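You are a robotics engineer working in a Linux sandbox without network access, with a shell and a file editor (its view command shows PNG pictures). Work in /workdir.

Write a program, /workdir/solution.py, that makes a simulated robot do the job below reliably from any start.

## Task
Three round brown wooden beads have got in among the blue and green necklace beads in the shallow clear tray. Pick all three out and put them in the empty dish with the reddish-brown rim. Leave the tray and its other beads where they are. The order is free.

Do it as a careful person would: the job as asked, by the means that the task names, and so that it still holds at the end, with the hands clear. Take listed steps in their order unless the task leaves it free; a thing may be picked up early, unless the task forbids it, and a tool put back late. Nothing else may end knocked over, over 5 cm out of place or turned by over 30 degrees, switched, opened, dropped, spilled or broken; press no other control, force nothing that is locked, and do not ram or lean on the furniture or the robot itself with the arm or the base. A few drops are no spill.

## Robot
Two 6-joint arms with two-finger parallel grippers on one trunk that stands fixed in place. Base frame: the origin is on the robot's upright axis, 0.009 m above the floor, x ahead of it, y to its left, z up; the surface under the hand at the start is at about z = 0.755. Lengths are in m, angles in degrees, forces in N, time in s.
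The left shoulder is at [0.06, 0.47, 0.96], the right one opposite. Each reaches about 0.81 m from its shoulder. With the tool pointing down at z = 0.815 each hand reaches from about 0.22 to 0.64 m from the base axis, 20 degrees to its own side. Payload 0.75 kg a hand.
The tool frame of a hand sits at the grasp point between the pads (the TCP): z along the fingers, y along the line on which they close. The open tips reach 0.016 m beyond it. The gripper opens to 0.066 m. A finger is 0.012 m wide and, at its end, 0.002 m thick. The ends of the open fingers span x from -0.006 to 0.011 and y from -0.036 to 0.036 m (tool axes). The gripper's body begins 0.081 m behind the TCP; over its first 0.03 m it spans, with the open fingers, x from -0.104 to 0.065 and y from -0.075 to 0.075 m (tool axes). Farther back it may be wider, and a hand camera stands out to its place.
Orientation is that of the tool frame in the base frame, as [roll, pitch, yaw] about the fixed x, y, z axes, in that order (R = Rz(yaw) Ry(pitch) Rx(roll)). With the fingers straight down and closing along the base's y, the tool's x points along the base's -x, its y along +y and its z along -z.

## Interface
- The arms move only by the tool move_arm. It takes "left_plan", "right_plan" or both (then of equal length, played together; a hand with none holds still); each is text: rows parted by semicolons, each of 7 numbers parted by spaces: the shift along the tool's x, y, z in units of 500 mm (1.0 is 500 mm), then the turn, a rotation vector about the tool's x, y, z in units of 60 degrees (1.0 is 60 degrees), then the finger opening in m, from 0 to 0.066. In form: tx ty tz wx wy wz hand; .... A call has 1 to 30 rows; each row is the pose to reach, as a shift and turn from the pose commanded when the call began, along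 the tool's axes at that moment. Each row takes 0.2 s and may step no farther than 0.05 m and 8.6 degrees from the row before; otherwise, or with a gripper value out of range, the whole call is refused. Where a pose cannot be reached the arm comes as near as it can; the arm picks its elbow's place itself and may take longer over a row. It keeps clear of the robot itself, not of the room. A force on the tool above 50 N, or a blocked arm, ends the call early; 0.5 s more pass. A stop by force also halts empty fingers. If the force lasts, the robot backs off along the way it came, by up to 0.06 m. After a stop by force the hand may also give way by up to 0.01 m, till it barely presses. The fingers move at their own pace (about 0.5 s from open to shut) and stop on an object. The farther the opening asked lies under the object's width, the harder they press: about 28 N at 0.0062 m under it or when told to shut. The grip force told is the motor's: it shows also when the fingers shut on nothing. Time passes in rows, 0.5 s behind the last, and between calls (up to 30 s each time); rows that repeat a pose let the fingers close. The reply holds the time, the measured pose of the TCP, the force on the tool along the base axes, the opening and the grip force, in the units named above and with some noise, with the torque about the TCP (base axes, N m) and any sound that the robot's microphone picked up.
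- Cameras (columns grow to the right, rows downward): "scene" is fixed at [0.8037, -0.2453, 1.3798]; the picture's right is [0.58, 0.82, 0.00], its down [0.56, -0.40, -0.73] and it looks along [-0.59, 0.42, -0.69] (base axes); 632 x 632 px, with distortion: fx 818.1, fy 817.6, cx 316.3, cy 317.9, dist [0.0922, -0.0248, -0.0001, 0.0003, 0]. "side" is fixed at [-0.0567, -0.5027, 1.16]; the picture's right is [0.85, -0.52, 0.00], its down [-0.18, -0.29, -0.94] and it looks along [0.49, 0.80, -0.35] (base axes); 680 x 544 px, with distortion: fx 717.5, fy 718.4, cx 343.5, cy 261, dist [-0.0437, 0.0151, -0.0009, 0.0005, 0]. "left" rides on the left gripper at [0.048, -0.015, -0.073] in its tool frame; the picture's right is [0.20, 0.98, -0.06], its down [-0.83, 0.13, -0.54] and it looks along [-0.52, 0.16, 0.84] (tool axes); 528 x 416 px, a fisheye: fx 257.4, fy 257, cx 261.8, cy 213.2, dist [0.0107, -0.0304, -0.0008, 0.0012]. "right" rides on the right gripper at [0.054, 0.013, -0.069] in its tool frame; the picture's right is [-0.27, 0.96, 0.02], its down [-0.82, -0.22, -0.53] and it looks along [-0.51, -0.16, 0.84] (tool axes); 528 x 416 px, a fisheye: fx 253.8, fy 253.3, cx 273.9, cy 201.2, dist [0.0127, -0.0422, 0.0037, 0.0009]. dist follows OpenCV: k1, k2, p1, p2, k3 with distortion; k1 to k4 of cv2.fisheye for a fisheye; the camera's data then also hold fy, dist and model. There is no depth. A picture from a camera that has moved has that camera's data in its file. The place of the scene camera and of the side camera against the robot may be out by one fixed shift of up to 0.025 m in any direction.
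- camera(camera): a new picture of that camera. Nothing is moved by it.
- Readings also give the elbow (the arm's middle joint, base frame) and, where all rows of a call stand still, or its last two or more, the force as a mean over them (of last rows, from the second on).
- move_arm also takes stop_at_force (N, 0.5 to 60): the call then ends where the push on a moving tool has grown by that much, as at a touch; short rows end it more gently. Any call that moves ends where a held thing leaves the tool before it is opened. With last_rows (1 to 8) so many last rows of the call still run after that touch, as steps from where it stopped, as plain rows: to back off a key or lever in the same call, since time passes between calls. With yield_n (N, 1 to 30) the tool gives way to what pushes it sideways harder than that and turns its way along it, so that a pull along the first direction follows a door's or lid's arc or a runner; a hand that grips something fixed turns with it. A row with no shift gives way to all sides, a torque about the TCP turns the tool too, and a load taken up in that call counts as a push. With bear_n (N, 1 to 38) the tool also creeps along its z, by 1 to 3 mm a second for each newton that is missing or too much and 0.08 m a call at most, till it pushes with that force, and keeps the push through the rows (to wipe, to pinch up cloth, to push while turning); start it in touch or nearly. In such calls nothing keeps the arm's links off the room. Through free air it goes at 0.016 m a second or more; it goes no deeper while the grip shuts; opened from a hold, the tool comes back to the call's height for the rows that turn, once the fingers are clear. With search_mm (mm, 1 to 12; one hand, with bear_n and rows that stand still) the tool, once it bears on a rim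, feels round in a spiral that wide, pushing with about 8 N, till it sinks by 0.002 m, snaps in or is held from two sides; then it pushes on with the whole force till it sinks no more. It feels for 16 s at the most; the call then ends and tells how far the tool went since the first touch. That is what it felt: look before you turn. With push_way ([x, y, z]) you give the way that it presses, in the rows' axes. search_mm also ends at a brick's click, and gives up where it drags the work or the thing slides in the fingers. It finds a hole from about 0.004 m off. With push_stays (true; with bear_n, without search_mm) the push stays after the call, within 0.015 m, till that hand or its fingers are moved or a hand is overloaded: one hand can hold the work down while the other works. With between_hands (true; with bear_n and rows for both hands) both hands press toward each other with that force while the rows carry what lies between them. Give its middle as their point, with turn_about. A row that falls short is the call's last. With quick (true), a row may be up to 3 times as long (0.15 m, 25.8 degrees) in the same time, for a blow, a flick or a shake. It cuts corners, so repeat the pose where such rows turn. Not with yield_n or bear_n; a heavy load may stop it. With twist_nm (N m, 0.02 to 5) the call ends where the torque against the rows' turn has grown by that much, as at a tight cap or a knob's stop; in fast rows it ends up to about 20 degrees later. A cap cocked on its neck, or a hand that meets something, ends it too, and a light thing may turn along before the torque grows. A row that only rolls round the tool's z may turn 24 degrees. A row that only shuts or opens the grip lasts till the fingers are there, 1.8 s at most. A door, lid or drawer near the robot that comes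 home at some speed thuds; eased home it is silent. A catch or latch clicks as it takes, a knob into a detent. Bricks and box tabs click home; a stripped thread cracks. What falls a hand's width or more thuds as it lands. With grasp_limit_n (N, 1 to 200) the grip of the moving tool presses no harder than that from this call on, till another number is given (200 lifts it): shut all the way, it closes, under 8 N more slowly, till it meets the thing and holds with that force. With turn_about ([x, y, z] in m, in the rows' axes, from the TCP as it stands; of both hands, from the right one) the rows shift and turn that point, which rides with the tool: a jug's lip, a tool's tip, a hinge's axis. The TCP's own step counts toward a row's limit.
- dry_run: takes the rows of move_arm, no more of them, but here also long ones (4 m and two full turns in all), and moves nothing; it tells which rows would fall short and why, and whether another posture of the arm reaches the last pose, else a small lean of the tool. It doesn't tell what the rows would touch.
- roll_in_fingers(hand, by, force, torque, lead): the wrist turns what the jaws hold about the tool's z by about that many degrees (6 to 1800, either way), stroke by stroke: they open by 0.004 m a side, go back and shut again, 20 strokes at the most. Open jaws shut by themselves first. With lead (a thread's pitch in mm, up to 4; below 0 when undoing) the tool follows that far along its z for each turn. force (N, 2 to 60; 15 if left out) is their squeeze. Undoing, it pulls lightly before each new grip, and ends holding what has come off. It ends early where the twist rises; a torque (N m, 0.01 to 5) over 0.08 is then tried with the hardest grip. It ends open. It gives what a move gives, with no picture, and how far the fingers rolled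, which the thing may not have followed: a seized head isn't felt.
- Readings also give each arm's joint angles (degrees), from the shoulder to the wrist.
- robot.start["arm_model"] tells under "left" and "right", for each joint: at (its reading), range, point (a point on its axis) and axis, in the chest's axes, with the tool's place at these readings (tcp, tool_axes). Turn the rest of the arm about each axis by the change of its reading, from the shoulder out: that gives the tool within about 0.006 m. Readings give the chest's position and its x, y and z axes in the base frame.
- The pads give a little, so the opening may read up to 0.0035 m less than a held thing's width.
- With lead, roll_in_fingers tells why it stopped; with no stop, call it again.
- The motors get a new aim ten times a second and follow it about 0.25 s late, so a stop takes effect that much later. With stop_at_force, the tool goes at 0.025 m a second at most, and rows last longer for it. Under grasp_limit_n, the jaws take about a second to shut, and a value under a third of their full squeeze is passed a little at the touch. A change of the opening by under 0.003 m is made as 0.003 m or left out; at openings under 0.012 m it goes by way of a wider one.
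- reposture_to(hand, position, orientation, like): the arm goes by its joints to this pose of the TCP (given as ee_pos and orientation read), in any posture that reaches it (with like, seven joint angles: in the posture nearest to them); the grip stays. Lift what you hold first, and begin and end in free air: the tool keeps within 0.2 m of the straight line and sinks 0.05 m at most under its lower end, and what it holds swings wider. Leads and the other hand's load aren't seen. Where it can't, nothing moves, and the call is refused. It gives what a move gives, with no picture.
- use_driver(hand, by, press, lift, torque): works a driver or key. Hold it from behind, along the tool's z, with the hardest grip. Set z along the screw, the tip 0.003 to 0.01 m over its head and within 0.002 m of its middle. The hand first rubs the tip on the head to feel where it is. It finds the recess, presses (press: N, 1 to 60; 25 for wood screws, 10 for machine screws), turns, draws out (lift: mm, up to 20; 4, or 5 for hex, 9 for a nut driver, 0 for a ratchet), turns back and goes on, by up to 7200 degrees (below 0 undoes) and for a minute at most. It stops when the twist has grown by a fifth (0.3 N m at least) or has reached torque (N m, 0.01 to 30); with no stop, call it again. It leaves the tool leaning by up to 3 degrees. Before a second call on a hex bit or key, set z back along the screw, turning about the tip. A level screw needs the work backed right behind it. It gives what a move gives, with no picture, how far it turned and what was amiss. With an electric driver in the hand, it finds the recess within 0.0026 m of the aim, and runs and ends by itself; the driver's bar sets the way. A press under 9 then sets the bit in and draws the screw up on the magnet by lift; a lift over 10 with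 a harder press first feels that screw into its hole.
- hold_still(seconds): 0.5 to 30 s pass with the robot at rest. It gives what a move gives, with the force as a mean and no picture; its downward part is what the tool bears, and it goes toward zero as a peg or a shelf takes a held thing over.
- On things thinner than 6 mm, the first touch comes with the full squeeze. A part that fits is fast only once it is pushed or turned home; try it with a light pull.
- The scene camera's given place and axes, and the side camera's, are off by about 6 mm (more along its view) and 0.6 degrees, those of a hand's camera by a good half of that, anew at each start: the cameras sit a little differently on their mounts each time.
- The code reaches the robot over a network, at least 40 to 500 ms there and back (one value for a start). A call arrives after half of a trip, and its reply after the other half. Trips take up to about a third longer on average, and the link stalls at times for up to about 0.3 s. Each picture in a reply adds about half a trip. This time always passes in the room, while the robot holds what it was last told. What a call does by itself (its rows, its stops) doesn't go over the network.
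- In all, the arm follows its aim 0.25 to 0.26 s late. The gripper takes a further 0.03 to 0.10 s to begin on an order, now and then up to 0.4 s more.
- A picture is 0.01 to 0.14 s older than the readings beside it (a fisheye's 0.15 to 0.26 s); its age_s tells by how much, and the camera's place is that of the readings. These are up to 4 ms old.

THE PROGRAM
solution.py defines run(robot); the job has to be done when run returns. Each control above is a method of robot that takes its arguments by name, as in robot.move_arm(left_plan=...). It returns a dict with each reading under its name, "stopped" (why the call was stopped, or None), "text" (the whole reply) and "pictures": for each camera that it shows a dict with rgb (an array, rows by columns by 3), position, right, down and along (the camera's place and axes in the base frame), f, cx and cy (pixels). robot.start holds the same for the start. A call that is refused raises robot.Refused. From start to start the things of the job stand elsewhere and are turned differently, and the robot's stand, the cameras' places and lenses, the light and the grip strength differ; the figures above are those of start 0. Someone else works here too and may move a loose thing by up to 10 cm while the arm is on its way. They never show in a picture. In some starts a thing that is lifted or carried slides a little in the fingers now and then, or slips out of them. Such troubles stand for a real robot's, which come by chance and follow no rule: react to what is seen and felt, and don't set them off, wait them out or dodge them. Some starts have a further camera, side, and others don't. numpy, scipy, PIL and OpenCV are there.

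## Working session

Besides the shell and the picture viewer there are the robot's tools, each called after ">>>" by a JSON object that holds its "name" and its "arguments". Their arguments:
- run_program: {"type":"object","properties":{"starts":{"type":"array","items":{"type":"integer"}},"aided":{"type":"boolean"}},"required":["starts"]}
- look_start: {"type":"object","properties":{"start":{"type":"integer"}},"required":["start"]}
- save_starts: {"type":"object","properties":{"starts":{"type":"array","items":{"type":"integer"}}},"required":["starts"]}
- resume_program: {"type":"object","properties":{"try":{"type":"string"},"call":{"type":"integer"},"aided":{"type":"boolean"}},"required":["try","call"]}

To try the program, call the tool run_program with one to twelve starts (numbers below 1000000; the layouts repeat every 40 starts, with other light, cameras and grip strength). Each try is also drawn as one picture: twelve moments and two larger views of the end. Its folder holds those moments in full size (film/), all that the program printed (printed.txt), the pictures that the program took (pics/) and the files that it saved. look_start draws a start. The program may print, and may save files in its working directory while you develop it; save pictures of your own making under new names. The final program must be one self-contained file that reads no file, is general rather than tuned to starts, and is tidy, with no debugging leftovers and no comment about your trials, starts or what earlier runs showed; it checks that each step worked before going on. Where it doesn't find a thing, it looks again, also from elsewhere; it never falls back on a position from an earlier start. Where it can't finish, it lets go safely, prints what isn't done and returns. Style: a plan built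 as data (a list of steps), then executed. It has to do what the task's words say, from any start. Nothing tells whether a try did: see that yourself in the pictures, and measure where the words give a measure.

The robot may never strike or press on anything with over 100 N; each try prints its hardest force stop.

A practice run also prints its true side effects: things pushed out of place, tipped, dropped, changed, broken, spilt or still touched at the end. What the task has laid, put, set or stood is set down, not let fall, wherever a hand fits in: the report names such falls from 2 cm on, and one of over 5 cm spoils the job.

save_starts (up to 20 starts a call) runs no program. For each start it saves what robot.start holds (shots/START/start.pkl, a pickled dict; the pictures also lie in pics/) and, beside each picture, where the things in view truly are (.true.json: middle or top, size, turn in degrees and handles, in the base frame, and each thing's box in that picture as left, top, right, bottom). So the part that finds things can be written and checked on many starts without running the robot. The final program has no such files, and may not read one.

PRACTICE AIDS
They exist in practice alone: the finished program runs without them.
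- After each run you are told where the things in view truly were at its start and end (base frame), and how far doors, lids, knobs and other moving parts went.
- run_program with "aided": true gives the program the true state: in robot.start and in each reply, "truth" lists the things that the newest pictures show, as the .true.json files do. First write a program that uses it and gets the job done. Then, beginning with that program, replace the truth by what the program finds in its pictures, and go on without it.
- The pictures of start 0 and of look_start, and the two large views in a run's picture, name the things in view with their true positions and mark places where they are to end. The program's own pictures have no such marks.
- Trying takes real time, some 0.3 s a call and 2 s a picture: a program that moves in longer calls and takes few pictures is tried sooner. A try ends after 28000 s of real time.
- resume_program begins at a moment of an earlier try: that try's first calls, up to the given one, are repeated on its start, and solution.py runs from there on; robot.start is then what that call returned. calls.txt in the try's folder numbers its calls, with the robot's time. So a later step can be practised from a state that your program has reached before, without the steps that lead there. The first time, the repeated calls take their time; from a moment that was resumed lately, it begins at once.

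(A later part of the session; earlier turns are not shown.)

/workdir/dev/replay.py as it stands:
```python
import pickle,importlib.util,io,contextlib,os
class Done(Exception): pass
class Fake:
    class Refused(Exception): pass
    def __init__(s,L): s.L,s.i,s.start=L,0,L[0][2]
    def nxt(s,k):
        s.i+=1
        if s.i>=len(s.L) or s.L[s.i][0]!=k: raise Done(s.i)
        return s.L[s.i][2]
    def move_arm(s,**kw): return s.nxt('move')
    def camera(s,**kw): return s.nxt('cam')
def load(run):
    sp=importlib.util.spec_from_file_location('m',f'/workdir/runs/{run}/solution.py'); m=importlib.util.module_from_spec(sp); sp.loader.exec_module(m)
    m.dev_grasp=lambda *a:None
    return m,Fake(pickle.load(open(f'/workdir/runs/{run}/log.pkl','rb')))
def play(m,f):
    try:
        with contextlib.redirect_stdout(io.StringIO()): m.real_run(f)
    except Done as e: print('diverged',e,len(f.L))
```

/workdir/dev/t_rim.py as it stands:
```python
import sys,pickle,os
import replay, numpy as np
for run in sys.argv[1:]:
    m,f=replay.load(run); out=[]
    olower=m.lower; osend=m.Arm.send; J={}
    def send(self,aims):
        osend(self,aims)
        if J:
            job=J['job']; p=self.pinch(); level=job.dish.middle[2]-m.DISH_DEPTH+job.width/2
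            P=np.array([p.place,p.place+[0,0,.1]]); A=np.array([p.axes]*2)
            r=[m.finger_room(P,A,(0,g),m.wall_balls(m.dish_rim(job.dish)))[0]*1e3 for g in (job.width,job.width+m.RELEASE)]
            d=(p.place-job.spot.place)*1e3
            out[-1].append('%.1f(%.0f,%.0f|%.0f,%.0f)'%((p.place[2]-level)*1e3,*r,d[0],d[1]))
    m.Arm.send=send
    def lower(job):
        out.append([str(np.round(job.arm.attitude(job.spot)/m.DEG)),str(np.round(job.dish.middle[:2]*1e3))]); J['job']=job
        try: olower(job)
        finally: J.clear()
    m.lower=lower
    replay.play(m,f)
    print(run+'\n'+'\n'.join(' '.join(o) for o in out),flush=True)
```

>>> {"name": "run_program", "arguments": {"starts": [700032,810009,810015,810021,810026,810031,810033,810036,810039,810042,810047,810064]}}

```text
start 700032: the program ran to its end; ended at 267 s after 155 calls; force stops 0; side effects: none; picture: runs/029_start700032/film.png
truly, at the start (base frame, m): wooden bead middle [0.688, 0.213, 0.783], turned 179.0 degrees; sorting dish top [0.524, -0.128, 0.777], turned 166.0 degrees; wooden bead middle [0.708, 0.174, 0.783], turned -178.0 degrees; wooden bead middle [0.671, 0.157, 0.783], turned -73.0 degrees; bead tray middle [0.698, 0.189, 0.781], turned -164.0 degrees; sorting dish middle [0.524, -0.128, 0.786], turned 166.0 degrees; large pearl bead middle [0.583, 0.274, 0.783], turned -8.0 degrees; large pearl bead middle [0.593, 0.282, 0.783], turned 66.0 degrees; large pearl bead middle [0.59, 0.294, 0.783], turned -45.0 degrees; large pearl bead middle [0.605, 0.265, 0.783], turned 140.0 degrees; pearl dish middle [0.598, 0.283, 0.786], turned -119.0 degrees; large pearl bead middle [0.604, 0.278, 0.783], turned 177.0 degrees; large pearl bead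 middle [0.602, 0.29, 0.783], turned -146.0 degrees; large pearl bead middle [0.599, 0.302, 0.783], turned -8.0 degrees; large pearl bead middle [0.616, 0.273, 0.783], turned -82.0 degrees; large pearl bead middle [0.614, 0.286, 0.783], turned -45.0 degrees
truly, at the end (base frame, m): wooden bead middle [0.525, -0.073, 0.786], turned -171.0 degrees; sorting dish top [0.519, -0.111, 0.777], turned 158.0 degrees; wooden bead middle [0.506, -0.076, 0.786], turned -174.0 degrees; wooden bead middle [0.485, -0.095, 0.786], turned -91.0 degrees; bead tray middle [0.698, 0.188, 0.781], turned -164.0 degrees; power key of the scale middle [0.517, 0.515, 0.793], slid to -0.0 (shut 0.0, open 0.002); tare key of the scale middle [0.538, 0.444, 0.793], slid to -0.0 (shut 0.0, open 0.002); bead scale middle [0.574, 0.493, 0.785], turned -74.0 degrees
truly, parts that move: power key of the scale slides from 0 (shut) to 2 (open) mm: -0 at the start, -0 to -0 on the way, -0 at the end; tare key of the scale slides from 0 (shut) to 2 (open) mm: -0 at the start, -0 to -0 on the way, -0 at the end
Done: all three wooden beads lie in the dish.
SUMMARY calls 156 time 266.7 cpu 16 []

start 810009: the program ran to its end; ended at 332 s after 167 calls; force stops 0; side effects: none; picture: runs/029_start810009/film.png
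truly, at the start (base frame, m): wooden bead middle [0.715, 0.141, 0.88], turned -2.0 degrees; sorting dish top [0.426, -0.044, 0.873], turned 155.0 degrees; wooden bead middle [0.695, 0.182, 0.88], turned 24.0 degrees; wooden bead middle [0.72, 0.195, 0.88], turned -159.0 degrees; bead tray middle [0.704, 0.166, 0.877], turned 15.0 degrees; sorting dish middle [0.426, -0.044, 0.883], turned 155.0 degrees; pearl bead middle [0.579, -0.21, 0.875], turned -41.0 degrees; crystal bead middle [0.589, -0.19, 0.875], turned -51.0 degrees; speckled bead middle [0.587, -0.202, 0.876], turned 60.0 degrees; pearl bead middle [0.582, -0.218, 0.875], turned -115.0 degrees; pearl bead middle [0.588, -0.212, 0.875], turned 97.0 degrees; pearl bead middle [0.595, -0.197, 0.875], turned -152.0 degrees; faceted bead middle [0.582, -0.232, 0.876], turned -14.0 degrees; pearl bead middle [0.596, -0.205, 0.875], turned 134.0 degrees; faceted bead middle [0.602, -0.189, 0.876], turned -14.0 degrees; oval bead middle [0.592, -0.224, 0.878], turned -51.0 degrees
truly, at the end (base frame, m): wooden bead middle [0.415, -0.022, 0.883], turned -106.0 degrees; sorting dish top [0.429, -0.043, 0.873], turned 155.0 degrees; wooden bead middle [0.45, -0.038, 0.884], turned 13.0 degrees; wooden bead middle [0.41, -0.064, 0.884], turned -170.0 degrees; bead tray middle [0.706, 0.166, 0.877], turned 15.0 degrees; tare key of the scale middle [0.568, 0.513, 0.889], slid to -0.0 (shut 0.0, open 0.002); power key of the scale middle [0.616, 0.573, 0.889], slid to -0.0 (shut 0.0, open 0.002)
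truly, parts that move: tare key of the scale slides from 0 (shut) to 2 (open) mm: -0 at the start, -0 to -0 on the way, -0 at the end; power key of the scale slides from 0 (shut) to 2 (open) mm: -0 at the start, -0 to -0 on the way, -0 at the end
Done: all three wooden beads lie in the dish.
SUMMARY calls 168 time 331.4 cpu 16 []

start 810015: the program ran to its end; ended at 309 s after 156 calls; force stops 0; side effects: none; picture: runs/029_start810015/film.png
truly, at the start (base frame, m): wooden bead middle [0.408, 0.372, 0.678], turned -88.0 degrees; sorting dish top [0.343, 0.216, 0.672], turned 172.0 degrees; wooden bead middle [0.443, 0.392, 0.678], turned -60.0 degrees; wooden bead middle [0.447, 0.37, 0.678], turned -84.0 degrees; bead tray middle [0.43, 0.383, 0.676], turned -72.0 degrees; faceted bead middle [0.396, 0.405, 0.674], turned -49.0 degrees; speckled bead middle [0.415, 0.35, 0.675], turned -171.0 degrees; pearl bead middle [0.412, 0.341, 0.674], turned -82.0 degrees; crystal bead middle [0.408, 0.324, 0.673], turned 0.0 degrees; speckled bead middle [0.421, 0.34, 0.675], turned -141.0 degrees; small crystal bead middle [0.42, 0.364, 0.672], turned -82.0 degrees; small crystal bead middle [0.423, 0.374, 0.672], turned -82.0 degrees; small crystal bead middle [0.425, 0.383, 0.672], turned -86.0 degrees; sorting dish middle [0.343, 0.216, 0.68], turned 172.0 degrees; crystal bead middle [0.432, 0.35, 0.674], turned -76.0 degrees; small crystal bead middle [0.431, 0.37, 0.672], turned -67.0 degrees
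truly, at the end (base frame, m): wooden bead middle [0.341, 0.218, 0.68], turned -155.0 degrees; sorting dish top [0.353, 0.206, 0.672], turned 172.0 degrees; wooden bead middle [0.344, 0.193, 0.68], turned -161.0 degrees; wooden bead middle [0.368, 0.211, 0.68], turned -78.0 degrees; bead tray middle [0.426, 0.382, 0.676], turned -71.0 degrees; large pearl bead middle [0.304, 0.524, 0.678], turned 57.0 degrees; large pearl bead middle [0.302, 0.536, 0.678], turned 131.0 degrees; large pearl bead middle [0.29, 0.538, 0.678], turned 20.0 degrees; large pearl bead middle [0.32, 0.54, 0.678], turned -155.0 degrees; large pearl bead middle [0.31, 0.544, 0.678], turned -118.0 degrees; large pearl bead middle [0.298, 0.547, 0.678], turned -81.0 degrees; pearl dish middle [0.303, 0.541, 0.68], turned -54.0 degrees; large pearl bead middle [0.287, 0.549, 0.678], turned 57.0 degrees; large pearl bead middle [0.318, 0.552, 0.678], turned -17.0 degrees; large pearl bead middle [0.306, 0.555, 0.678], turned 20.0 degrees; large pearl bead middle [0.295, 0.558, 0.678], turned -17.0 degrees
Done: all three wooden beads lie in the dish.
SUMMARY calls 157 time 309.1 cpu 18 []

start 810021: the program ran to its end; ended at 325 s after 156 calls; force stops 0; side effects: none; picture: runs/029_start810021/film.png
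truly, at the start (base frame, m): wooden bead middle [0.553, 0.113, 0.671], turned -57.0 degrees; sorting dish top [0.247, 0.052, 0.666], turned -154.0 degrees; wooden bead middle [0.515, 0.099, 0.671], turned -64.0 degrees; wooden bead middle [0.514, 0.122, 0.671], turned -42.0 degrees; bead tray middle [0.53, 0.106, 0.669], turned 98.0 degrees; large pearl bead middle [0.387, 0.285, 0.671], turned 132.0 degrees; large pearl bead middle [0.379, 0.295, 0.671], turned 58.0 degrees; large pearl bead middle [0.375, 0.284, 0.671], turned -16.0 degrees; large pearl bead middle [0.383, 0.274, 0.671], turned -53.0 degrees; large pearl bead middle [0.367, 0.292, 0.671], turned -53.0 degrees; large pearl bead middle [0.371, 0.272, 0.671], turned -154.0 degrees; large pearl bead middle [0.364, 0.281, 0.671], turned -117.0 degrees; large pearl bead middle [0.378, 0.263, 0.671], turned 169.0 degrees; large pearl bead middle [0.356, 0.29, 0.671], turned 21.0 degrees; large pearl bead middle [0.36, 0.27, 0.671], turned 95.0 degrees; large pearl bead middle [0.352, 0.279, 0.671], turned -16.0 degrees
truly, at the end (base frame, m): wooden bead middle [0.233, 0.056, 0.674], turned -141.0 degrees; sorting dish top [0.255, 0.06, 0.666], turned -154.0 degrees; wooden bead middle [0.257, 0.048, 0.674], turned -104.0 degrees; wooden bead middle [0.249, 0.079, 0.674], turned -48.0 degrees; bead tray middle [0.53, 0.106, 0.669], turned 98.0 degrees; tare key of the scale middle [0.327, 0.43, 0.68], slid to -0.0 (shut 0.0, open 0.001); bead scale middle [0.368, 0.469, 0.673], turned -84.0 degrees; lid middle [0.409, 0.758, 0.828], turned -58.0 degrees; large pearl bead middle [0.356, 0.29, 0.671], turned 21.0 degrees; large pearl bead middle [0.367, 0.292, 0.671], turned -53.0 degrees; large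 pearl bead middle [0.379, 0.295, 0.671], turned 58.0 degrees; large pearl bead middle [0.352, 0.279, 0.671], turned -16.0 degrees; large pearl bead middle [0.364, 0.281, 0.671], turned -117.0 degrees; large pearl bead middle [0.375, 0.284, 0.671], turned -16.0 degrees; large pearl bead middle [0.387, 0.285, 0.671], turned 132.0 degrees; start key of the ultrasonic cleaner middle [0.565, 0.606, 0.756], slid to -0.0 (shut 0.0, open 0.001)
truly, parts that move: leaf of the tweezers turns from 0 (shut) to 5 (open) degrees: -0 at the start, -0 to -0 on the way, -0 at the end; tare key of the scale slides from 0 (shut) to 1 (open) mm: -0 at the start, -0 to -0 on the way, -0 at the end; start key of the ultrasonic cleaner slides from 0 (shut) to 1 (open) mm: -0 at the start, -0 to -0 on the way, -0 at the end
Done: all three wooden beads lie in the dish.
SUMMARY calls 157 time 324.7 cpu 16 []

start 810026: the program ran to its end; ended at 289 s after 162 calls; force stops 0; side effects: none; picture: runs/029_start810026/film.png
truly, at the start (base frame, m): wooden bead middle [0.445, 0.125, 0.711], turned 134.0 degrees; sorting dish top [0.293, -0.1, 0.706], turned -23.0 degrees; wooden bead middle [0.428, 0.089, 0.711], turned 102.0 degrees; wooden bead middle [0.412, 0.104, 0.711], turned -109.0 degrees; bead tray middle [0.433, 0.104, 0.709], turned 143.0 degrees; pearl bead middle [0.486, -0.072, 0.706], turned 17.0 degrees; beading line middle [0.471, -0.049, 0.704]; crystal bead middle [0.49, -0.078, 0.706], turned 52.0 degrees; pearl bead middle [0.497, -0.082, 0.706], turned 68.0 degrees; oval bead middle [0.499, -0.125, 0.707], turned -6.0 degrees; faceted bead middle [0.502, -0.114, 0.707], turned -20.0 degrees; faceted bead middle [0.505, -0.106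, 0.707], turned -15.0 degrees; speckled bead middle [0.504, -0.087, 0.706], turned 42.0 degrees; speckled bead middle [0.507, -0.096, 0.706], turned -2.0 degrees; flower pendant middle [0.492, -0.146, 0.706], turned -92.0 degrees; sorting dish middle [0.293, -0.1, 0.714], turned -23.0 degrees
truly, at the end (base frame, m): wooden bead middle [0.288, -0.131, 0.714], turned -109.0 degrees; sorting dish top [0.295, -0.102, 0.706], turned -23.0 degrees; wooden bead middle [0.274, -0.101, 0.714], turned 140.0 degrees; wooden bead middle [0.315, -0.105, 0.714], turned -169.0 degrees; bead tray middle [0.433, 0.104, 0.709], turned 143.0 degrees; leaf of the tweezers middle [0.409, -0.416, 0.707], turned to -0.0 degrees (shut 0.0, open 5.0); tweezers middle [0.418, -0.417, 0.707], turned 29.0 degrees; bead scale middle [0.456, 0.391, 0.713], turned -54.0 degrees; tare key of the scale middle [0.44, 0.337, 0.72], slid to -0.0 (shut 0.0, open 0.001); chain-nose pliers middle [0.512, -0.499, 0.706], turned -15.0 degrees; arm of the pliers middle [0.504, -0.47, 0.706], turned to 0.0 degrees (shut 0.0, open 30.0); faceted bead middle [0.459, -0.295, 0.708], turned -20.0 degrees; oval bead middle [0.468, -0.288, 0.709], turned -57.0 degrees; pearl bead middle [0.46, -0.282, 0.707], turned -121.0 degrees; crystal bead middle [0.476, -0.294, 0.707], turned 17.0 degrees; pearl bead middle [0.458, -0.275, 0.707], turned -47.0 degrees
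truly, parts that move: tare key of the scale slides from 0 (shut) to 1 (open) mm: -0 at the start, -0 to -0 on the way, -0 at the end; power key of the scale slides from 0 (shut) to 1 (open) mm: -0 at the start, -0 to -0 on the way, -0 at the end; leaf of the tweezers turns from 0 (shut) to 5 (open) degrees: -0 at the start, -0 to -0 on the way, -0 at the end; arm of the pliers turns from 0 (shut) to 30 (open) degrees: 0 at the start, 0 to 0 on the way, 0 at the end
Done: all three wooden beads lie in the dish.
SUMMARY calls 163 time 288.8 cpu 19 []

start 810031: the program ran to its end; ended at 283 s after 166 calls; force stops 0; side effects: none; picture: runs/029_start810031/film.png
truly, at the start (base frame, m): wooden bead middle [0.549, 0.117, 0.748], turned -153.0 degrees; sorting dish top [0.323, -0.117, 0.743], turned -113.0 degrees; wooden bead middle [0.589, 0.109, 0.748], turned 79.0 degrees; wooden bead middle [0.578, 0.089, 0.748], turned -78.0 degrees; bead tray middle [0.573, 0.11, 0.746], turned -113.0 degrees; sorting dish middle [0.323, -0.117, 0.751], turned -113.0 degrees; crystal bead middle [0.417, -0.218, 0.744], turned -43.0 degrees; speckled bead middle [0.417, -0.229, 0.745], turned 68.0 degrees; faceted bead middle [0.429, -0.216, 0.745], turned -6.0 degrees; pearl bead middle [0.423, -0.223, 0.744], turned -144.0 degrees; pearl bead middle [0.411, -0.237, 0.744], turned -33.0 degrees; pearl bead middle [0.425, -0.231, 0.744], turned 142.0 degrees; pearl bead middle [0.431, -0.225, 0.744], turned 78.0 degrees; pearl bead middle [0.419, -0.238, 0.744], turned 105.0 degrees; pearl bead middle [0.415, -0.244, 0.744], turned -107.0 degrees; pearl bead middle [0.438, -0.221, 0.744], turned 31.0 degrees
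truly, at the end (base frame, m): wooden bead middle [0.346, -0.13, 0.751], turned 171.0 degrees; sorting dish top [0.324, -0.12, 0.743], turned -113.0 degrees; wooden bead middle [0.317, -0.109, 0.751], turned 67.0 degrees; wooden bead middle [0.31, -0.138, 0.751], turned -61.0 degrees; bead tray middle [0.573, 0.11, 0.746], turned -113.0 degrees; tare key of the scale middle [0.43, 0.468, 0.757], slid to -0.0 (shut 0.0, open 0.001); arm of the pliers middle [0.407, -0.429, 0.743], turned to 0.0 degrees (shut 0.0, open 30.0); chain-nose pliers middle [0.437, -0.44, 0.743], turned 37.0 degrees; power key of the scale middle [0.463, 0.529, 0.757], slid to -0.0 (shut 0.0, open 0.001); bead scale middle [0.487, 0.476, 0.75], turned -119.0 degrees; large pearl bead middle [0.449, 0.342, 0.748], turned -45.0 degrees; large pearl bead middle [0.457, 0.35, 0.748], turned -8.0 degrees; large pearl bead middle [0.442, 0.324, 0.748], turned -8.0 degrees; large pearl bead middle [0.451, 0.331, 0.748], turned 66.0 degrees; large pearl bead middle [0.46, 0.339, 0.748], turned -146.0 degrees; large pearl bead middle [0.469, 0.347, 0.748], turned -82.0 degrees
truly, parts that move: arm of the pliers turns from 0 (shut) to 30 (open) degrees: 0 at the start, 0 to 0 on the way, 0 at the end; tare key of the scale slides from 0 (shut) to 1 (open) mm: -0 at the start, -0 to -0 on the way, -0 at the end; power key of the scale slides from 0 (shut) to 1 (open) mm: -0 at the start, -0 to -0 on the way, -0 at the end
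Done: all three wooden beads lie in the dish.
SUMMARY calls 167 time 283.1 cpu 17 []

start 810033: the program ran to its end; ended at 319 s after 182 calls; force stops 0; side effects: none; picture: runs/029_start810033/film.png
truly, at the start (base frame, m): wooden bead middle [0.512, 0.164, 0.74], turned -16.0 degrees; sorting dish top [0.343, -0.13, 0.734], turned -32.0 degrees; wooden bead middle [0.493, 0.125, 0.74], turned 125.0 degrees; wooden bead middle [0.462, 0.148, 0.74], turned -174.0 degrees; bead tray middle [0.499, 0.141, 0.738], turned 142.0 degrees; sorting dish middle [0.343, -0.13, 0.742], turned -32.0 degrees; small crystal bead middle [0.459, -0.188, 0.734], turned 10.0 degrees; pearl bead middle [0.453, -0.202, 0.735], turned -54.0 degrees; crystal bead middle [0.466, -0.185, 0.735], turned -64.0 degrees; speckled bead middle [0.462, -0.196, 0.736], turned 47.0 degrees; pearl bead middle [0.454, -0.21, 0.735], turned -128.0 degrees; pearl bead middle [0.47, -0.193, 0.735], turned -165.0 degrees; pearl bead middle [0.461, -0.206, 0.735], turned 84.0 degrees; faceted bead middle [0.479, -0.188, 0.736], turned -27.0 degrees; pearl bead middle [0.469, -0.201, 0.735], turned 121.0 degrees; faceted bead middle [0.451, -0.224, 0.736], turned -27.0 degrees
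truly, at the end (base frame, m): wooden bead middle [0.334, -0.155, 0.743], turned -129.0 degrees; sorting dish top [0.342, -0.13, 0.734], turned -32.0 degrees; wooden bead middle [0.367, -0.142, 0.743], turned 160.0 degrees; wooden bead middle [0.341, -0.129, 0.743], turned 120.0 degrees; bead tray middle [0.497, 0.144, 0.738], turned 142.0 degrees; tare key of the scale middle [0.4, 0.519, 0.75], slid to -0.0 (shut 0.0, open 0.002); power key of the scale middle [0.447, 0.576, 0.75], slid to -0.0 (shut 0.0, open 0.002); bead scale middle [0.461, 0.517, 0.742], turned -129.0 degrees; tweezers middle [0.46, -0.378, 0.735], turned 0.0 degrees; leaf of the tweezers middle [0.453, -0.373, 0.735], turned to -0.0 degrees (shut 0.0, open 5.0); arm of the pliers middle [0.495, -0.415, 0.734], turned to 0.0 degrees (shut 0.0, open 30.0); large pearl bead middle [0.421, 0.302, 0.74], turned -60.0 degrees; large pearl bead middle [0.432, 0.308, 0.74], turned -23.0 degrees; chain-nose pliers middle [0.524, -0.429, 0.734], turned 32.0 degrees; large pearl bead middle [0.409, 0.285, 0.74], turned -23.0 degrees; large pearl bead middle [0.42, 0.289, 0.74], turned 51.0 degrees
truly, parts that move: leaf of the tweezers turns from 0 (shut) to 5 (open) degrees: -0 at the start, -0 to -0 on the way, -0 at the end; arm of the pliers turns from 0 (shut) to 30 (open) degrees: 0 at the start, 0 to 0 on the way, 0 at the end; tare key of the scale slides from 0 (shut) to 2 (open) mm: -0 at the start, -0 to -0 on the way, -0 at the end; power key of the scale slides from 0 (shut) to 2 (open) mm: -0 at the start, -0 to -0 on the way, -0 at the end
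Done: all three wooden beads lie in the dish.
SUMMARY calls 183 time 319.3 cpu 20 []

start 810036: the program ran to its end; ended at 345 s after 172 calls; force stops 0; side effects: none; picture: runs/029_start810036/film.png
truly, at the start (base frame, m): wooden bead middle [0.363, 0.414, 0.673], turned 19.0 degrees; sorting dish top [0.3, 0.099, 0.668], turned -49.0 degrees; wooden bead middle [0.399, 0.399, 0.673], turned -91.0 degrees; wooden bead middle [0.385, 0.383, 0.673], turned -157.0 degrees; bead tray middle [0.384, 0.404, 0.671], turned -124.0 degrees; large pearl bead middle [0.224, 0.465, 0.673], turned 98.0 degrees; large pearl bead middle [0.226, 0.487, 0.673], turned -114.0 degrees; large pearl bead middle [0.215, 0.472, 0.673], turned 172.0 degrees; large pearl bead middle [0.215, 0.483, 0.673], turned -77.0 degrees; crystal bead middle [0.325, 0.388, 0.668], turned -59.0 degrees; pearl bead middle [0.342, 0.393, 0.669], turned -132.0 degrees; speckled bead middle [0.35, 0.396, 0.67], turned 135.0 degrees; large pearl bead middle [0.205, 0.466, 0.673], turned 61.0 degrees; large pearl bead middle [0.216, 0.494, 0.673], turned 24.0 degrees; pearl dish middle [0.213, 0.476, 0.675], turned -13.0 degrees; speckled bead middle [0.346, 0.385, 0.67], turned 166.0 degrees
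truly, at the end (base frame, m): wooden bead middle [0.317, 0.115, 0.675], turned 4.0 degrees; sorting dish top [0.299, 0.11, 0.668], turned -49.0 degrees; wooden bead middle [0.287, 0.096, 0.676], turned -147.0 degrees; wooden bead middle [0.283, 0.123, 0.676], turned 82.0 degrees; bead tray middle [0.384, 0.403, 0.671], turned -124.0 degrees; large pearl bead middle [0.224, 0.465, 0.673], turned 98.0 degrees; large pearl bead middle [0.226, 0.487, 0.673], turned -114.0 degrees; faceted bead middle [0.381, 0.443, 0.67], turned -102.0 degrees; speckled bead middle [0.349, 0.396, 0.67], turned 137.0 degrees; large pearl bead middle [0.215, 0.472, 0.673], turned 172.0 degrees; pearl bead middle [0.341, 0.393, 0.669], turned -132.0 degrees; large pearl bead middle [0.215, 0.483, 0.673], turned -77.0 degrees; large pearl bead middle [0.216, 0.494, 0.673], turned 24.0 degrees; crystal bead middle [0.325, 0.388, 0.668], turned -59.0 degrees; speckled bead middle [0.345, 0.385, 0.67], turned 164.0 degrees; pearl dish middle [0.213, 0.476, 0.675], turned -13.0 degrees
Done: all three wooden beads lie in the dish.
SUMMARY calls 173 time 344.9 cpu 19 []

start 810039: the program ran to its end; ended at 303 s after 177 calls; force stops 0; side effects: none; picture: runs/029_start810039/film.png
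truly, at the start (base frame, m): wooden bead middle [0.665, -0.35, 0.788], turned -116.0 degrees; sorting dish top [0.43, -0.35, 0.781], turned -9.0 degrees; wooden bead middle [0.664, -0.309, 0.788], turned -127.0 degrees; wooden bead middle [0.685, -0.316, 0.788], turned -152.0 degrees; bead tray middle [0.666, -0.326, 0.785], turned -10.0 degrees; power key of the scale middle [0.504, 0.06, 0.796], slid to -0.0 (shut 0.0, open 0.001); tare key of the scale middle [0.557, 0.014, 0.796], slid to -0.0 (shut 0.0, open 0.001); bead scale middle [0.561, 0.071, 0.788], turned -41.0 degrees; large pearl bead middle [0.583, -0.124, 0.787], turned 70.0 degrees; large pearl bead middle [0.589, -0.114, 0.787], turned -4.0 degrees; sorting dish middle [0.43, -0.35, 0.79], turned -9.0 degrees; large pearl bead middle [0.595, -0.104, 0.787], turned 107.0 degrees; large pearl bead middle [0.589, -0.134, 0.787], turned 33.0 degrees; large pearl bead middle [0.595, -0.124, 0.787], turned -68.0 degrees; large pearl bead middle [0.601, -0.114, 0.787], turned 33.0 degrees; large pearl bead middle [0.607, -0.104, 0.787], turned -179.0 degrees
truly, at the end (base frame, m): wooden bead middle [0.41, -0.361, 0.791], turned -167.0 degrees; sorting dish top [0.436, -0.353, 0.781], turned -8.0 degrees; wooden bead middle [0.448, -0.351, 0.791], turned -138.0 degrees; wooden bead middle [0.424, -0.344, 0.791], turned -133.0 degrees; bead tray middle [0.666, -0.326, 0.785], turned -10.0 degrees; sorting dish middle [0.436, -0.353, 0.79], turned -8.0 degrees; bead box middle [0.536, -0.602, 0.792], turned -95.0 degrees; pearl bead middle [0.587, -0.404, 0.781], turned -164.0 degrees; beading line middle [0.584, -0.376, 0.782]; flower pendant middle [0.603, -0.478, 0.782], turned -90.0 degrees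; crystal bead middle [0.599, -0.409, 0.781], turned 53.0 degrees; oval bead middle [0.61, -0.457, 0.783], turned -7.0 degrees; pearl bead middle [0.605, -0.413, 0.781], turned 84.0 degrees; faceted bead middle [0.612, -0.445, 0.783], turned -18.0 degrees; faceted bead middle [0.615, -0.436, 0.783], turned -12.0 degrees; speckled bead middle [0.613, -0.417, 0.782], turned 42.0 degrees
truly, parts that move: power key of the scale slides from 0 (shut) to 1 (open) mm: -0 at the start, -0 to -0 on the way, -0 at the end; tare key of the scale slides from 0 (shut) to 1 (open) mm: -0 at the start, -0 to -0 on the way, -0 at the end
Done: all three wooden beads lie in the dish.
SUMMARY calls 178 time 303.4 cpu 20 []

start 810042: the program ran to its end; ended at 323 s after 178 calls; force stops 0; side effects: none; picture: runs/029_start810042/film.png
truly, at the start (base frame, m): wooden bead middle [0.509, 0.017, 0.735], turned -122.0 degrees; sorting dish top [0.346, -0.179, 0.729], turned 43.0 degrees; wooden bead middle [0.54, 0.037, 0.735], turned 103.0 degrees; wooden bead middle [0.547, -0.011, 0.735], turned 147.0 degrees; bead tray middle [0.532, 0.014, 0.732], turned -105.0 degrees; large pearl bead middle [0.452, 0.172, 0.735], turned 12.0 degrees; large pearl bead middle [0.451, 0.183, 0.735], turned 49.0 degrees; large pearl bead middle [0.464, 0.157, 0.735], turned 49.0 degrees; large pearl bead middle [0.463, 0.168, 0.735], turned 123.0 degrees; large pearl bead middle [0.461, 0.179, 0.735], turned -89.0 degrees; large pearl bead middle [0.459, 0.19, 0.735], turned -25.0 degrees; pearl dish middle [0.465, 0.173, 0.737], turned -62.0 degrees; large pearl bead middle [0.472, 0.175, 0.735], turned -126.0 degrees; large pearl bead middle [0.47, 0.186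, 0.735], turned 12.0 degrees; large pearl bead middle [0.468, 0.198, 0.735], turned 86.0 degrees; large pearl bead middle [0.482, 0.17, 0.735], turned -163.0 degrees
truly, at the end (base frame, m): wooden bead middle [0.343, -0.171, 0.738], turned -160.0 degrees; sorting dish top [0.346, -0.179, 0.729], turned 44.0 degrees; wooden bead middle [0.337, -0.196, 0.738], turned 146.0 degrees; wooden bead middle [0.36, -0.179, 0.737], turned 94.0 degrees; bead tray middle [0.532, 0.014, 0.732], turned -105.0 degrees; lid middle [0.531, 0.573, 0.907], turned -52.0 degrees; tare key of the scale middle [0.445, 0.385, 0.743], slid to -0.0 (shut 0.0, open 0.001); tweezers middle [0.454, -0.412, 0.73], turned 18.0 degrees; leaf of the tweezers middle [0.447, -0.409, 0.73], turned to -0.0 degrees (shut 0.0, open 5.0); bottle of distilled water middle [0.531, 0.573, 0.818], turned -52.0 degrees; power key of the scale middle [0.489, 0.435, 0.743], slid to -0.0 (shut 0.0, open 0.001); chain-nose pliers middle [0.501, -0.504, 0.73], turned -47.0 degrees; arm of the pliers middle [0.509, -0.475, 0.73], turned to 0.0 degrees (shut 0.0, open 30.0); bead scale middle [0.5, 0.381, 0.736], turned -131.0 degrees; small crystal bead middle [0.467, -0.306, 0.729], turned -97.0 degrees; faceted bead middle [0.44, -0.278, 0.731], turned -23.0 degrees
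truly, parts that move: leaf of the tweezers turns from 0 (shut) to 5 (open) degrees: -0 at the start, -0 to -0 on the way, -0 at the end; arm of the pliers turns from 0 (shut) to 30 (open) degrees: 0 at the start, 0 to 0 on the way, 0 at the end; tare key of the scale slides from 0 (shut) to 1 (open) mm: -0 at the start, -0 to -0 on the way, -0 at the end; power key of the scale slides from 0 (shut) to 1 (open) mm: -0 at the start, -0 to -0 on the way, -0 at the end
Done: all three wooden beads lie in the dish.
SUMMARY calls 179 time 322.8 cpu 16 []

start 810047: the program ran to its end; ended at 358 s after 178 calls; force stops 0; side effects: none; picture: runs/029_start810047/film.png
truly, at the start (base frame, m): wooden bead middle [0.772, 0.266, 0.853], turned 93.0 degrees; sorting dish top [0.482, 0.067, 0.846], turned -92.0 degrees; wooden bead middle [0.729, 0.255, 0.853], turned -165.0 degrees; wooden bead middle [0.717, 0.286, 0.853], turned 109.0 degrees; bead tray middle [0.746, 0.261, 0.85], turned 92.0 degrees; sorting dish middle [0.482, 0.067, 0.856], turned -92.0 degrees; crystal bead middle [0.6, -0.063, 0.848], turned 1.0 degrees; faceted bead middle [0.608, -0.053, 0.848], turned 38.0 degrees; speckled bead middle [0.608, -0.072, 0.849], turned 112.0 degrees; pearl bead middle [0.609, -0.063, 0.848], turned -100.0 degrees; beading line middle [0.622, 0.156, 0.844]; pearl bead middle [0.61, -0.083, 0.848], turned 11.0 degrees; pearl bead middle [0.617, -0.059, 0.848], turned 122.0 degrees; pearl bead middle [0.616, -0.068, 0.848], turned -174.0 degrees; pearl bead middle [0.618, -0.05, 0.848], turned 75.0 degrees; pearl bead middle [0.617, -0.078, 0.848], turned 149.0 degrees
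truly, at the end (base frame, m): wooden bead middle [0.492, 0.055, 0.856], turned 48.0 degrees; sorting dish top [0.482, 0.067, 0.846], turned -92.0 degrees; wooden bead middle [0.484, 0.089, 0.856], turned 158.0 degrees; wooden bead middle [0.461, 0.065, 0.856], turned 77.0 degrees; bead tray middle [0.746, 0.261, 0.85], turned 92.0 degrees; tare key of the scale middle [0.509, 0.574, 0.862], slid to -0.0 (shut 0.0, open 0.002); power key of the scale middle [0.502, 0.649, 0.862], slid to -0.0 (shut 0.0, open 0.002); bead scale middle [0.554, 0.616, 0.854], turned -84.0 degrees
truly, parts that move: tare key of the scale slides from 0 (shut) to 2 (open) mm: -0 at the start, -0 to -0 on the way, -0 at the end; power key of the scale slides from 0 (shut) to 2 (open) mm: -0 at the start, -0 to -0 on the way, -0 at the end
Done: all three wooden beads lie in the dish.
SUMMARY calls 179 time 357.9 cpu 18 []

start 810064: the program ran to its end; ended at 323 s after 162 calls; force stops 0; side effects: none; picture: runs/029_start810064/film.png
truly, at the start (base frame, m): wooden bead middle [0.466, 0.123, 0.699], turned -43.0 degrees; sorting dish top [0.297, -0.168, 0.693], turned 177.0 degrees; wooden bead middle [0.459, 0.075, 0.699], turned -138.0 degrees; wooden bead middle [0.429, 0.089, 0.699], turned -158.0 degrees; bead tray middle [0.464, 0.099, 0.697], turned 166.0 degrees; crystal bead middle [0.427, 0.15, 0.694], turned -128.0 degrees; tare key of the scale middle [0.413, 0.383, 0.708], slid to -0.0 (shut 0.0, open 0.001); pearl bead middle [0.438, 0.136, 0.695], turned 158.0 degrees; sorting dish middle [0.297, -0.168, 0.701], turned 177.0 degrees; speckled bead middle [0.433, 0.129, 0.696], turned 97.0 degrees; speckled bead middle [0.444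, 0.129, 0.696], turned 66.0 degrees; crystal bead middle [0.436, 0.114, 0.695], turned 162.0 degrees; large pearl bead middle [0.528, 0.211, 0.699], turned -25.0 degrees; small crystal bead middle [0.453, 0.117, 0.693], turned 156.0 degrees; small crystal bead middle [0.437, 0.107, 0.693], turned -163.0 degrees; large pearl bead middle [0.54, 0.227, 0.699], turned -62.0 degrees
truly, at the end (base frame, m): wooden bead middle [0.282, -0.181, 0.702], turned -177.0 degrees; sorting dish top [0.307, -0.167, 0.693], turned 176.0 degrees; wooden bead middle [0.316, -0.166, 0.702], turned -109.0 degrees; wooden bead middle [0.307, -0.146, 0.702], turned 35.0 degrees; bead tray middle [0.462, 0.098, 0.697], turned 167.0 degrees; power key of the scale middle [0.438, 0.447, 0.708], slid to -0.0 (shut 0.0, open 0.001); tare key of the scale middle [0.413, 0.383, 0.708], slid to -0.0 (shut 0.0, open 0.001); tweezers middle [0.465, -0.378, 0.694], turned -24.0 degrees; bead scale middle [0.467, 0.399, 0.7], turned -111.0 degrees; leaf of the tweezers middle [0.461, -0.371, 0.694], turned to -0.0 degrees (shut 0.0, open 5.0); lid middle [0.578, 0.68, 0.856], turned -105.0 degrees; arm of the pliers middle [0.527, -0.421, 0.694], turned to 0.0 degrees (shut 0.0, open 30.0); chain-nose pliers middle [0.557, -0.424, 0.694], turned 54.0 degrees; pearl bead middle [0.5, -0.263, 0.695], turned 13.0 degrees; pearl bead middle [0.507, -0.266, 0.695], turned -61.0 degrees; speckled bead middle [0.498, -0.254, 0.696], turned 114.0 degrees
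truly, parts that move: tare key of the scale slides from 0 (shut) to 1 (open) mm: -0 at the start, -0 to -0 on the way, -0 at the end; leaf of the tweezers turns from 0 (shut) to 5 (open) degrees: -0 at the start, -0 to -0 on the way, -0 at the end; arm of the pliers turns from 0 (shut) to 30 (open) degrees: 0 at the start, 0 to 0 on the way, 0 at the end; power key of the scale slides from 0 (shut) to 1 (open) mm: -0 at the start, -0 to -0 on the way, -0 at the end
Done: all three wooden beads lie in the dish.
SUMMARY calls 163 time 322.8 cpu 18 []
```

```bash
cd /workdir/dev; grep -h "^rose" /workdir/runs/02[89]*/debug.txt | awk '{print $2}' | sort -n | tr '\n' ' '; echo; echo 029_start810015 029_start810021 029_start810036 029_start810064 029_start700032 029_start810039| OMP_NUM_THREADS=1 xargs -P2 -n3 python t_rim.py; grep -n "^== l[oe]" /workdir/runs/029_start810015/debug.txt | tr '\n' ' '
```

```text
-0.75 -0.65 -0.65 -0.60 -0.52 -0.52 -0.52 -0.49 -0.49 -0.47 -0.46 -0.45 -0.45 -0.44 -0.40 -0.40 -0.39 -0.39 -0.38 -0.36 -0.35 -0.35 -0.35 -0.34 -0.31 -0.30 -0.30 -0.29 -0.21 -0.21 -0.19 -0.19 -0.18 -0.17 -0.17 -0.14 -0.13 -0.10 -0.10 -0.09 -0.09 -0.08 -0.07 -0.07 -0.04 -0.00 -0.00 0.10 
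029_start810064
[ 40.  -6. -15.] [ 305. -174.] 11.3(11,9|-0,-1) 9.9(10,8|-0,-2) 6.9(8,6|-1,-1) 6.7(8,6|-0,-2) 6.8(8,6|-0,-2) 6.8(8,6|0,-4) 6.7(8,6|0,-3)
[ 38.  -0. -15.] [ 306. -170.] 12.1(11,9|-0,-0) 8.9(8,6|1,1) 5.6(5,3|0,1) 5.4(5,3|1,0) 4.4(4,2|1,0) 4.4(4,2|2,-1) 4.4(4,2|2,-1)
[32.  0.  0.] [ 309. -168.] 10.5(10,8|-1,1) 9.2(9,7|-1,1) 6.5(6,4|-1,1) 6.3(7,5|-0,-1) 6.2(7,5|0,-2) 6.3(7,6|1,-3) 6.2(7,6|1,-3)
029_start810015
[0. 0. 0.] [342. 211.] 11.9(19,17|0,-1) 8.9(17,15|0,-1) 7.3(16,14|0,-1) 5.0(15,13|0,-1) 5.1(17,15|2,-3) 5.0(19,17|4,-5) 4.4(20,18|5,-6) 4.3(19,17|5,-5)
[ 0.  0. -0.] [345. 207.] 11.6(19,15|-0,1) 9.1(18,14|0,-1) 6.5(17,13|-0,-1) 4.0(16,12|-1,-1) 3.1(15,11|0,-1) 3.0(14,11|2,-3) 3.0(14,11|2,-3)
[ 0.  0. -0.] [346. 205.] 11.0(19,16|1,1) 8.5(18,15|0,1) 6.3(16,13|0,0) 4.4(15,12|0,0) 4.1(14,11|2,-2) 4.0(13,10|4,-3) 3.9(12,8|5,-5) 3.9(12,9|5,-5)
029_start700032
[ 50.   0. -45.] [ 514. -130.] 13.9(-1,-3|-0,-0) 13.9(-1,-3|0,-1) 9.2(-4,-6|-0,-0) 9.2(-4,-6|-0,-0)
[ 46.  -6. -30.] [ 513. -126.] 10.1(-4,-6|-2,3) 10.1(-4,-6|-2,3)
[ 38.  -0. -30.] [ 507. -120.] 10.2(0,-1|1,3) 9.1(-0,-1|1,3) 9.1(-0,-1|1,3)
029_start810021
[-24. -24. -30.] [238.  49.] 14.8(20,18|2,-4) 11.4(20,17|2,-3) 9.5(19,17|1,-4) 6.5(20,17|2,-4) 4.6(19,17|1,-3) 4.0(20,17|2,-5) 3.4(20,17|2,-5) 3.5(20,17|2,-5)
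[-18. -18. -15.] [240.  52.] 10.6(18,14|-1,-0) 8.6(16,13|-1,1) 5.8(14,11|-2,1) 4.4(13,10|-2,1) 4.4(13,10|-1,-1) 3.3(12,9|-1,-1) 3.3(12,9|-1,-1)
[-12. -18. -15.] [242.  54.] 11.2(18,15|1,-1) 9.0(15,13|2,-2) 6.0(13,11|2,-2) 4.7(12,10|2,-2) 4.6(11,9|2,-4) 4.0(11,9|2,-4) 3.3(10,8|2,-5) 3.3(10,7|2,-5)
029_start810039
[ 0.  0. -0.] [ 428. -342.] 12.5(18,16|0,0) 9.5(16,14|0,-0) 8.3(15,13|0,-1) 5.0(13,11|0,-1) 2.6(11,9|-1,-1) 1.1(11,9|-0,-1) -1.2(10,8|-0,-1) -1.7(10,8|1,-1) -3.2(10,8|1,0) -4.4(10,8|2,1) -6.1(10,8|3,1) -7.7(9,7|3,1) -7.8(10,8|5,1) -7.9(11,9|6,2) -7.8(11,9|6,2)
[ 0.  0. -0.] [ 430. -347.] 12.9(25,21|0,2) 9.9(24,20|-0,2) 7.3(22,19|0,2) 4.2(21,17|0,2) 3.1(20,17|0,2) 0.8(19,16|0,2) -0.8(19,15|0,2) -0.8(18,15|1,2) -0.8(18,14|2,3) -0.7(18,14|2,3)
[ 0.  0. -0.] [ 432. -347.] 13.5(23,21|1,-0) 11.5(22,20|1,-0) 9.6(22,20|1,-1) 6.2(21,19|-0,-2) 5.0(20,18|0,-2) 0.9(18,16|0,-2) 0.1(17,15|1,-2) -0.1(16,14|2,-2) -0.0(16,14|2,-2)
029_start810036
[-8. -6. -0.] [295.  97.] 10.9(18,16|1,-2) 9.2(17,15|0,-1) 7.1(15,13|-1,-0) 5.6(15,12|-1,0) 5.2(15,13|-0,-1) 3.8(16,14|1,-3) 2.7(16,14|1,-3) 2.3(17,15|2,-4) 2.4(18,15|2,-5)
[-4. -6. -0.] [297. 103.] 10.4(18,14|-1,-0) 7.9(17,13|-1,-1) 6.0(16,13|-0,-1) 4.7(15,12|-1,-1) 2.6(15,11|-1,-1) 2.9(14,11|0,-2) 1.6(13,9|1,-4) 1.7(13,9|1,-4)
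[0. 0. 0.] [300. 108.] 11.7(18,14|-0,1) 10.0(17,13|1,-0) 7.6(16,12|0,0) 5.4(15,11|1,-1) 5.2(14,11|1,-1) 4.3(13,9|2,-3) 2.7(12,8|3,-4) -0.3(10,7|3,-4) -0.6(10,6|4,-4) -0.8(9,6|4,-5) -0.7(9,6|4,-5)
1:== locate 0 46:== lower 51 53:== let go 60 82:== lower 95 88:== let go 103 114:== lower 138 121:== let go 147 
```

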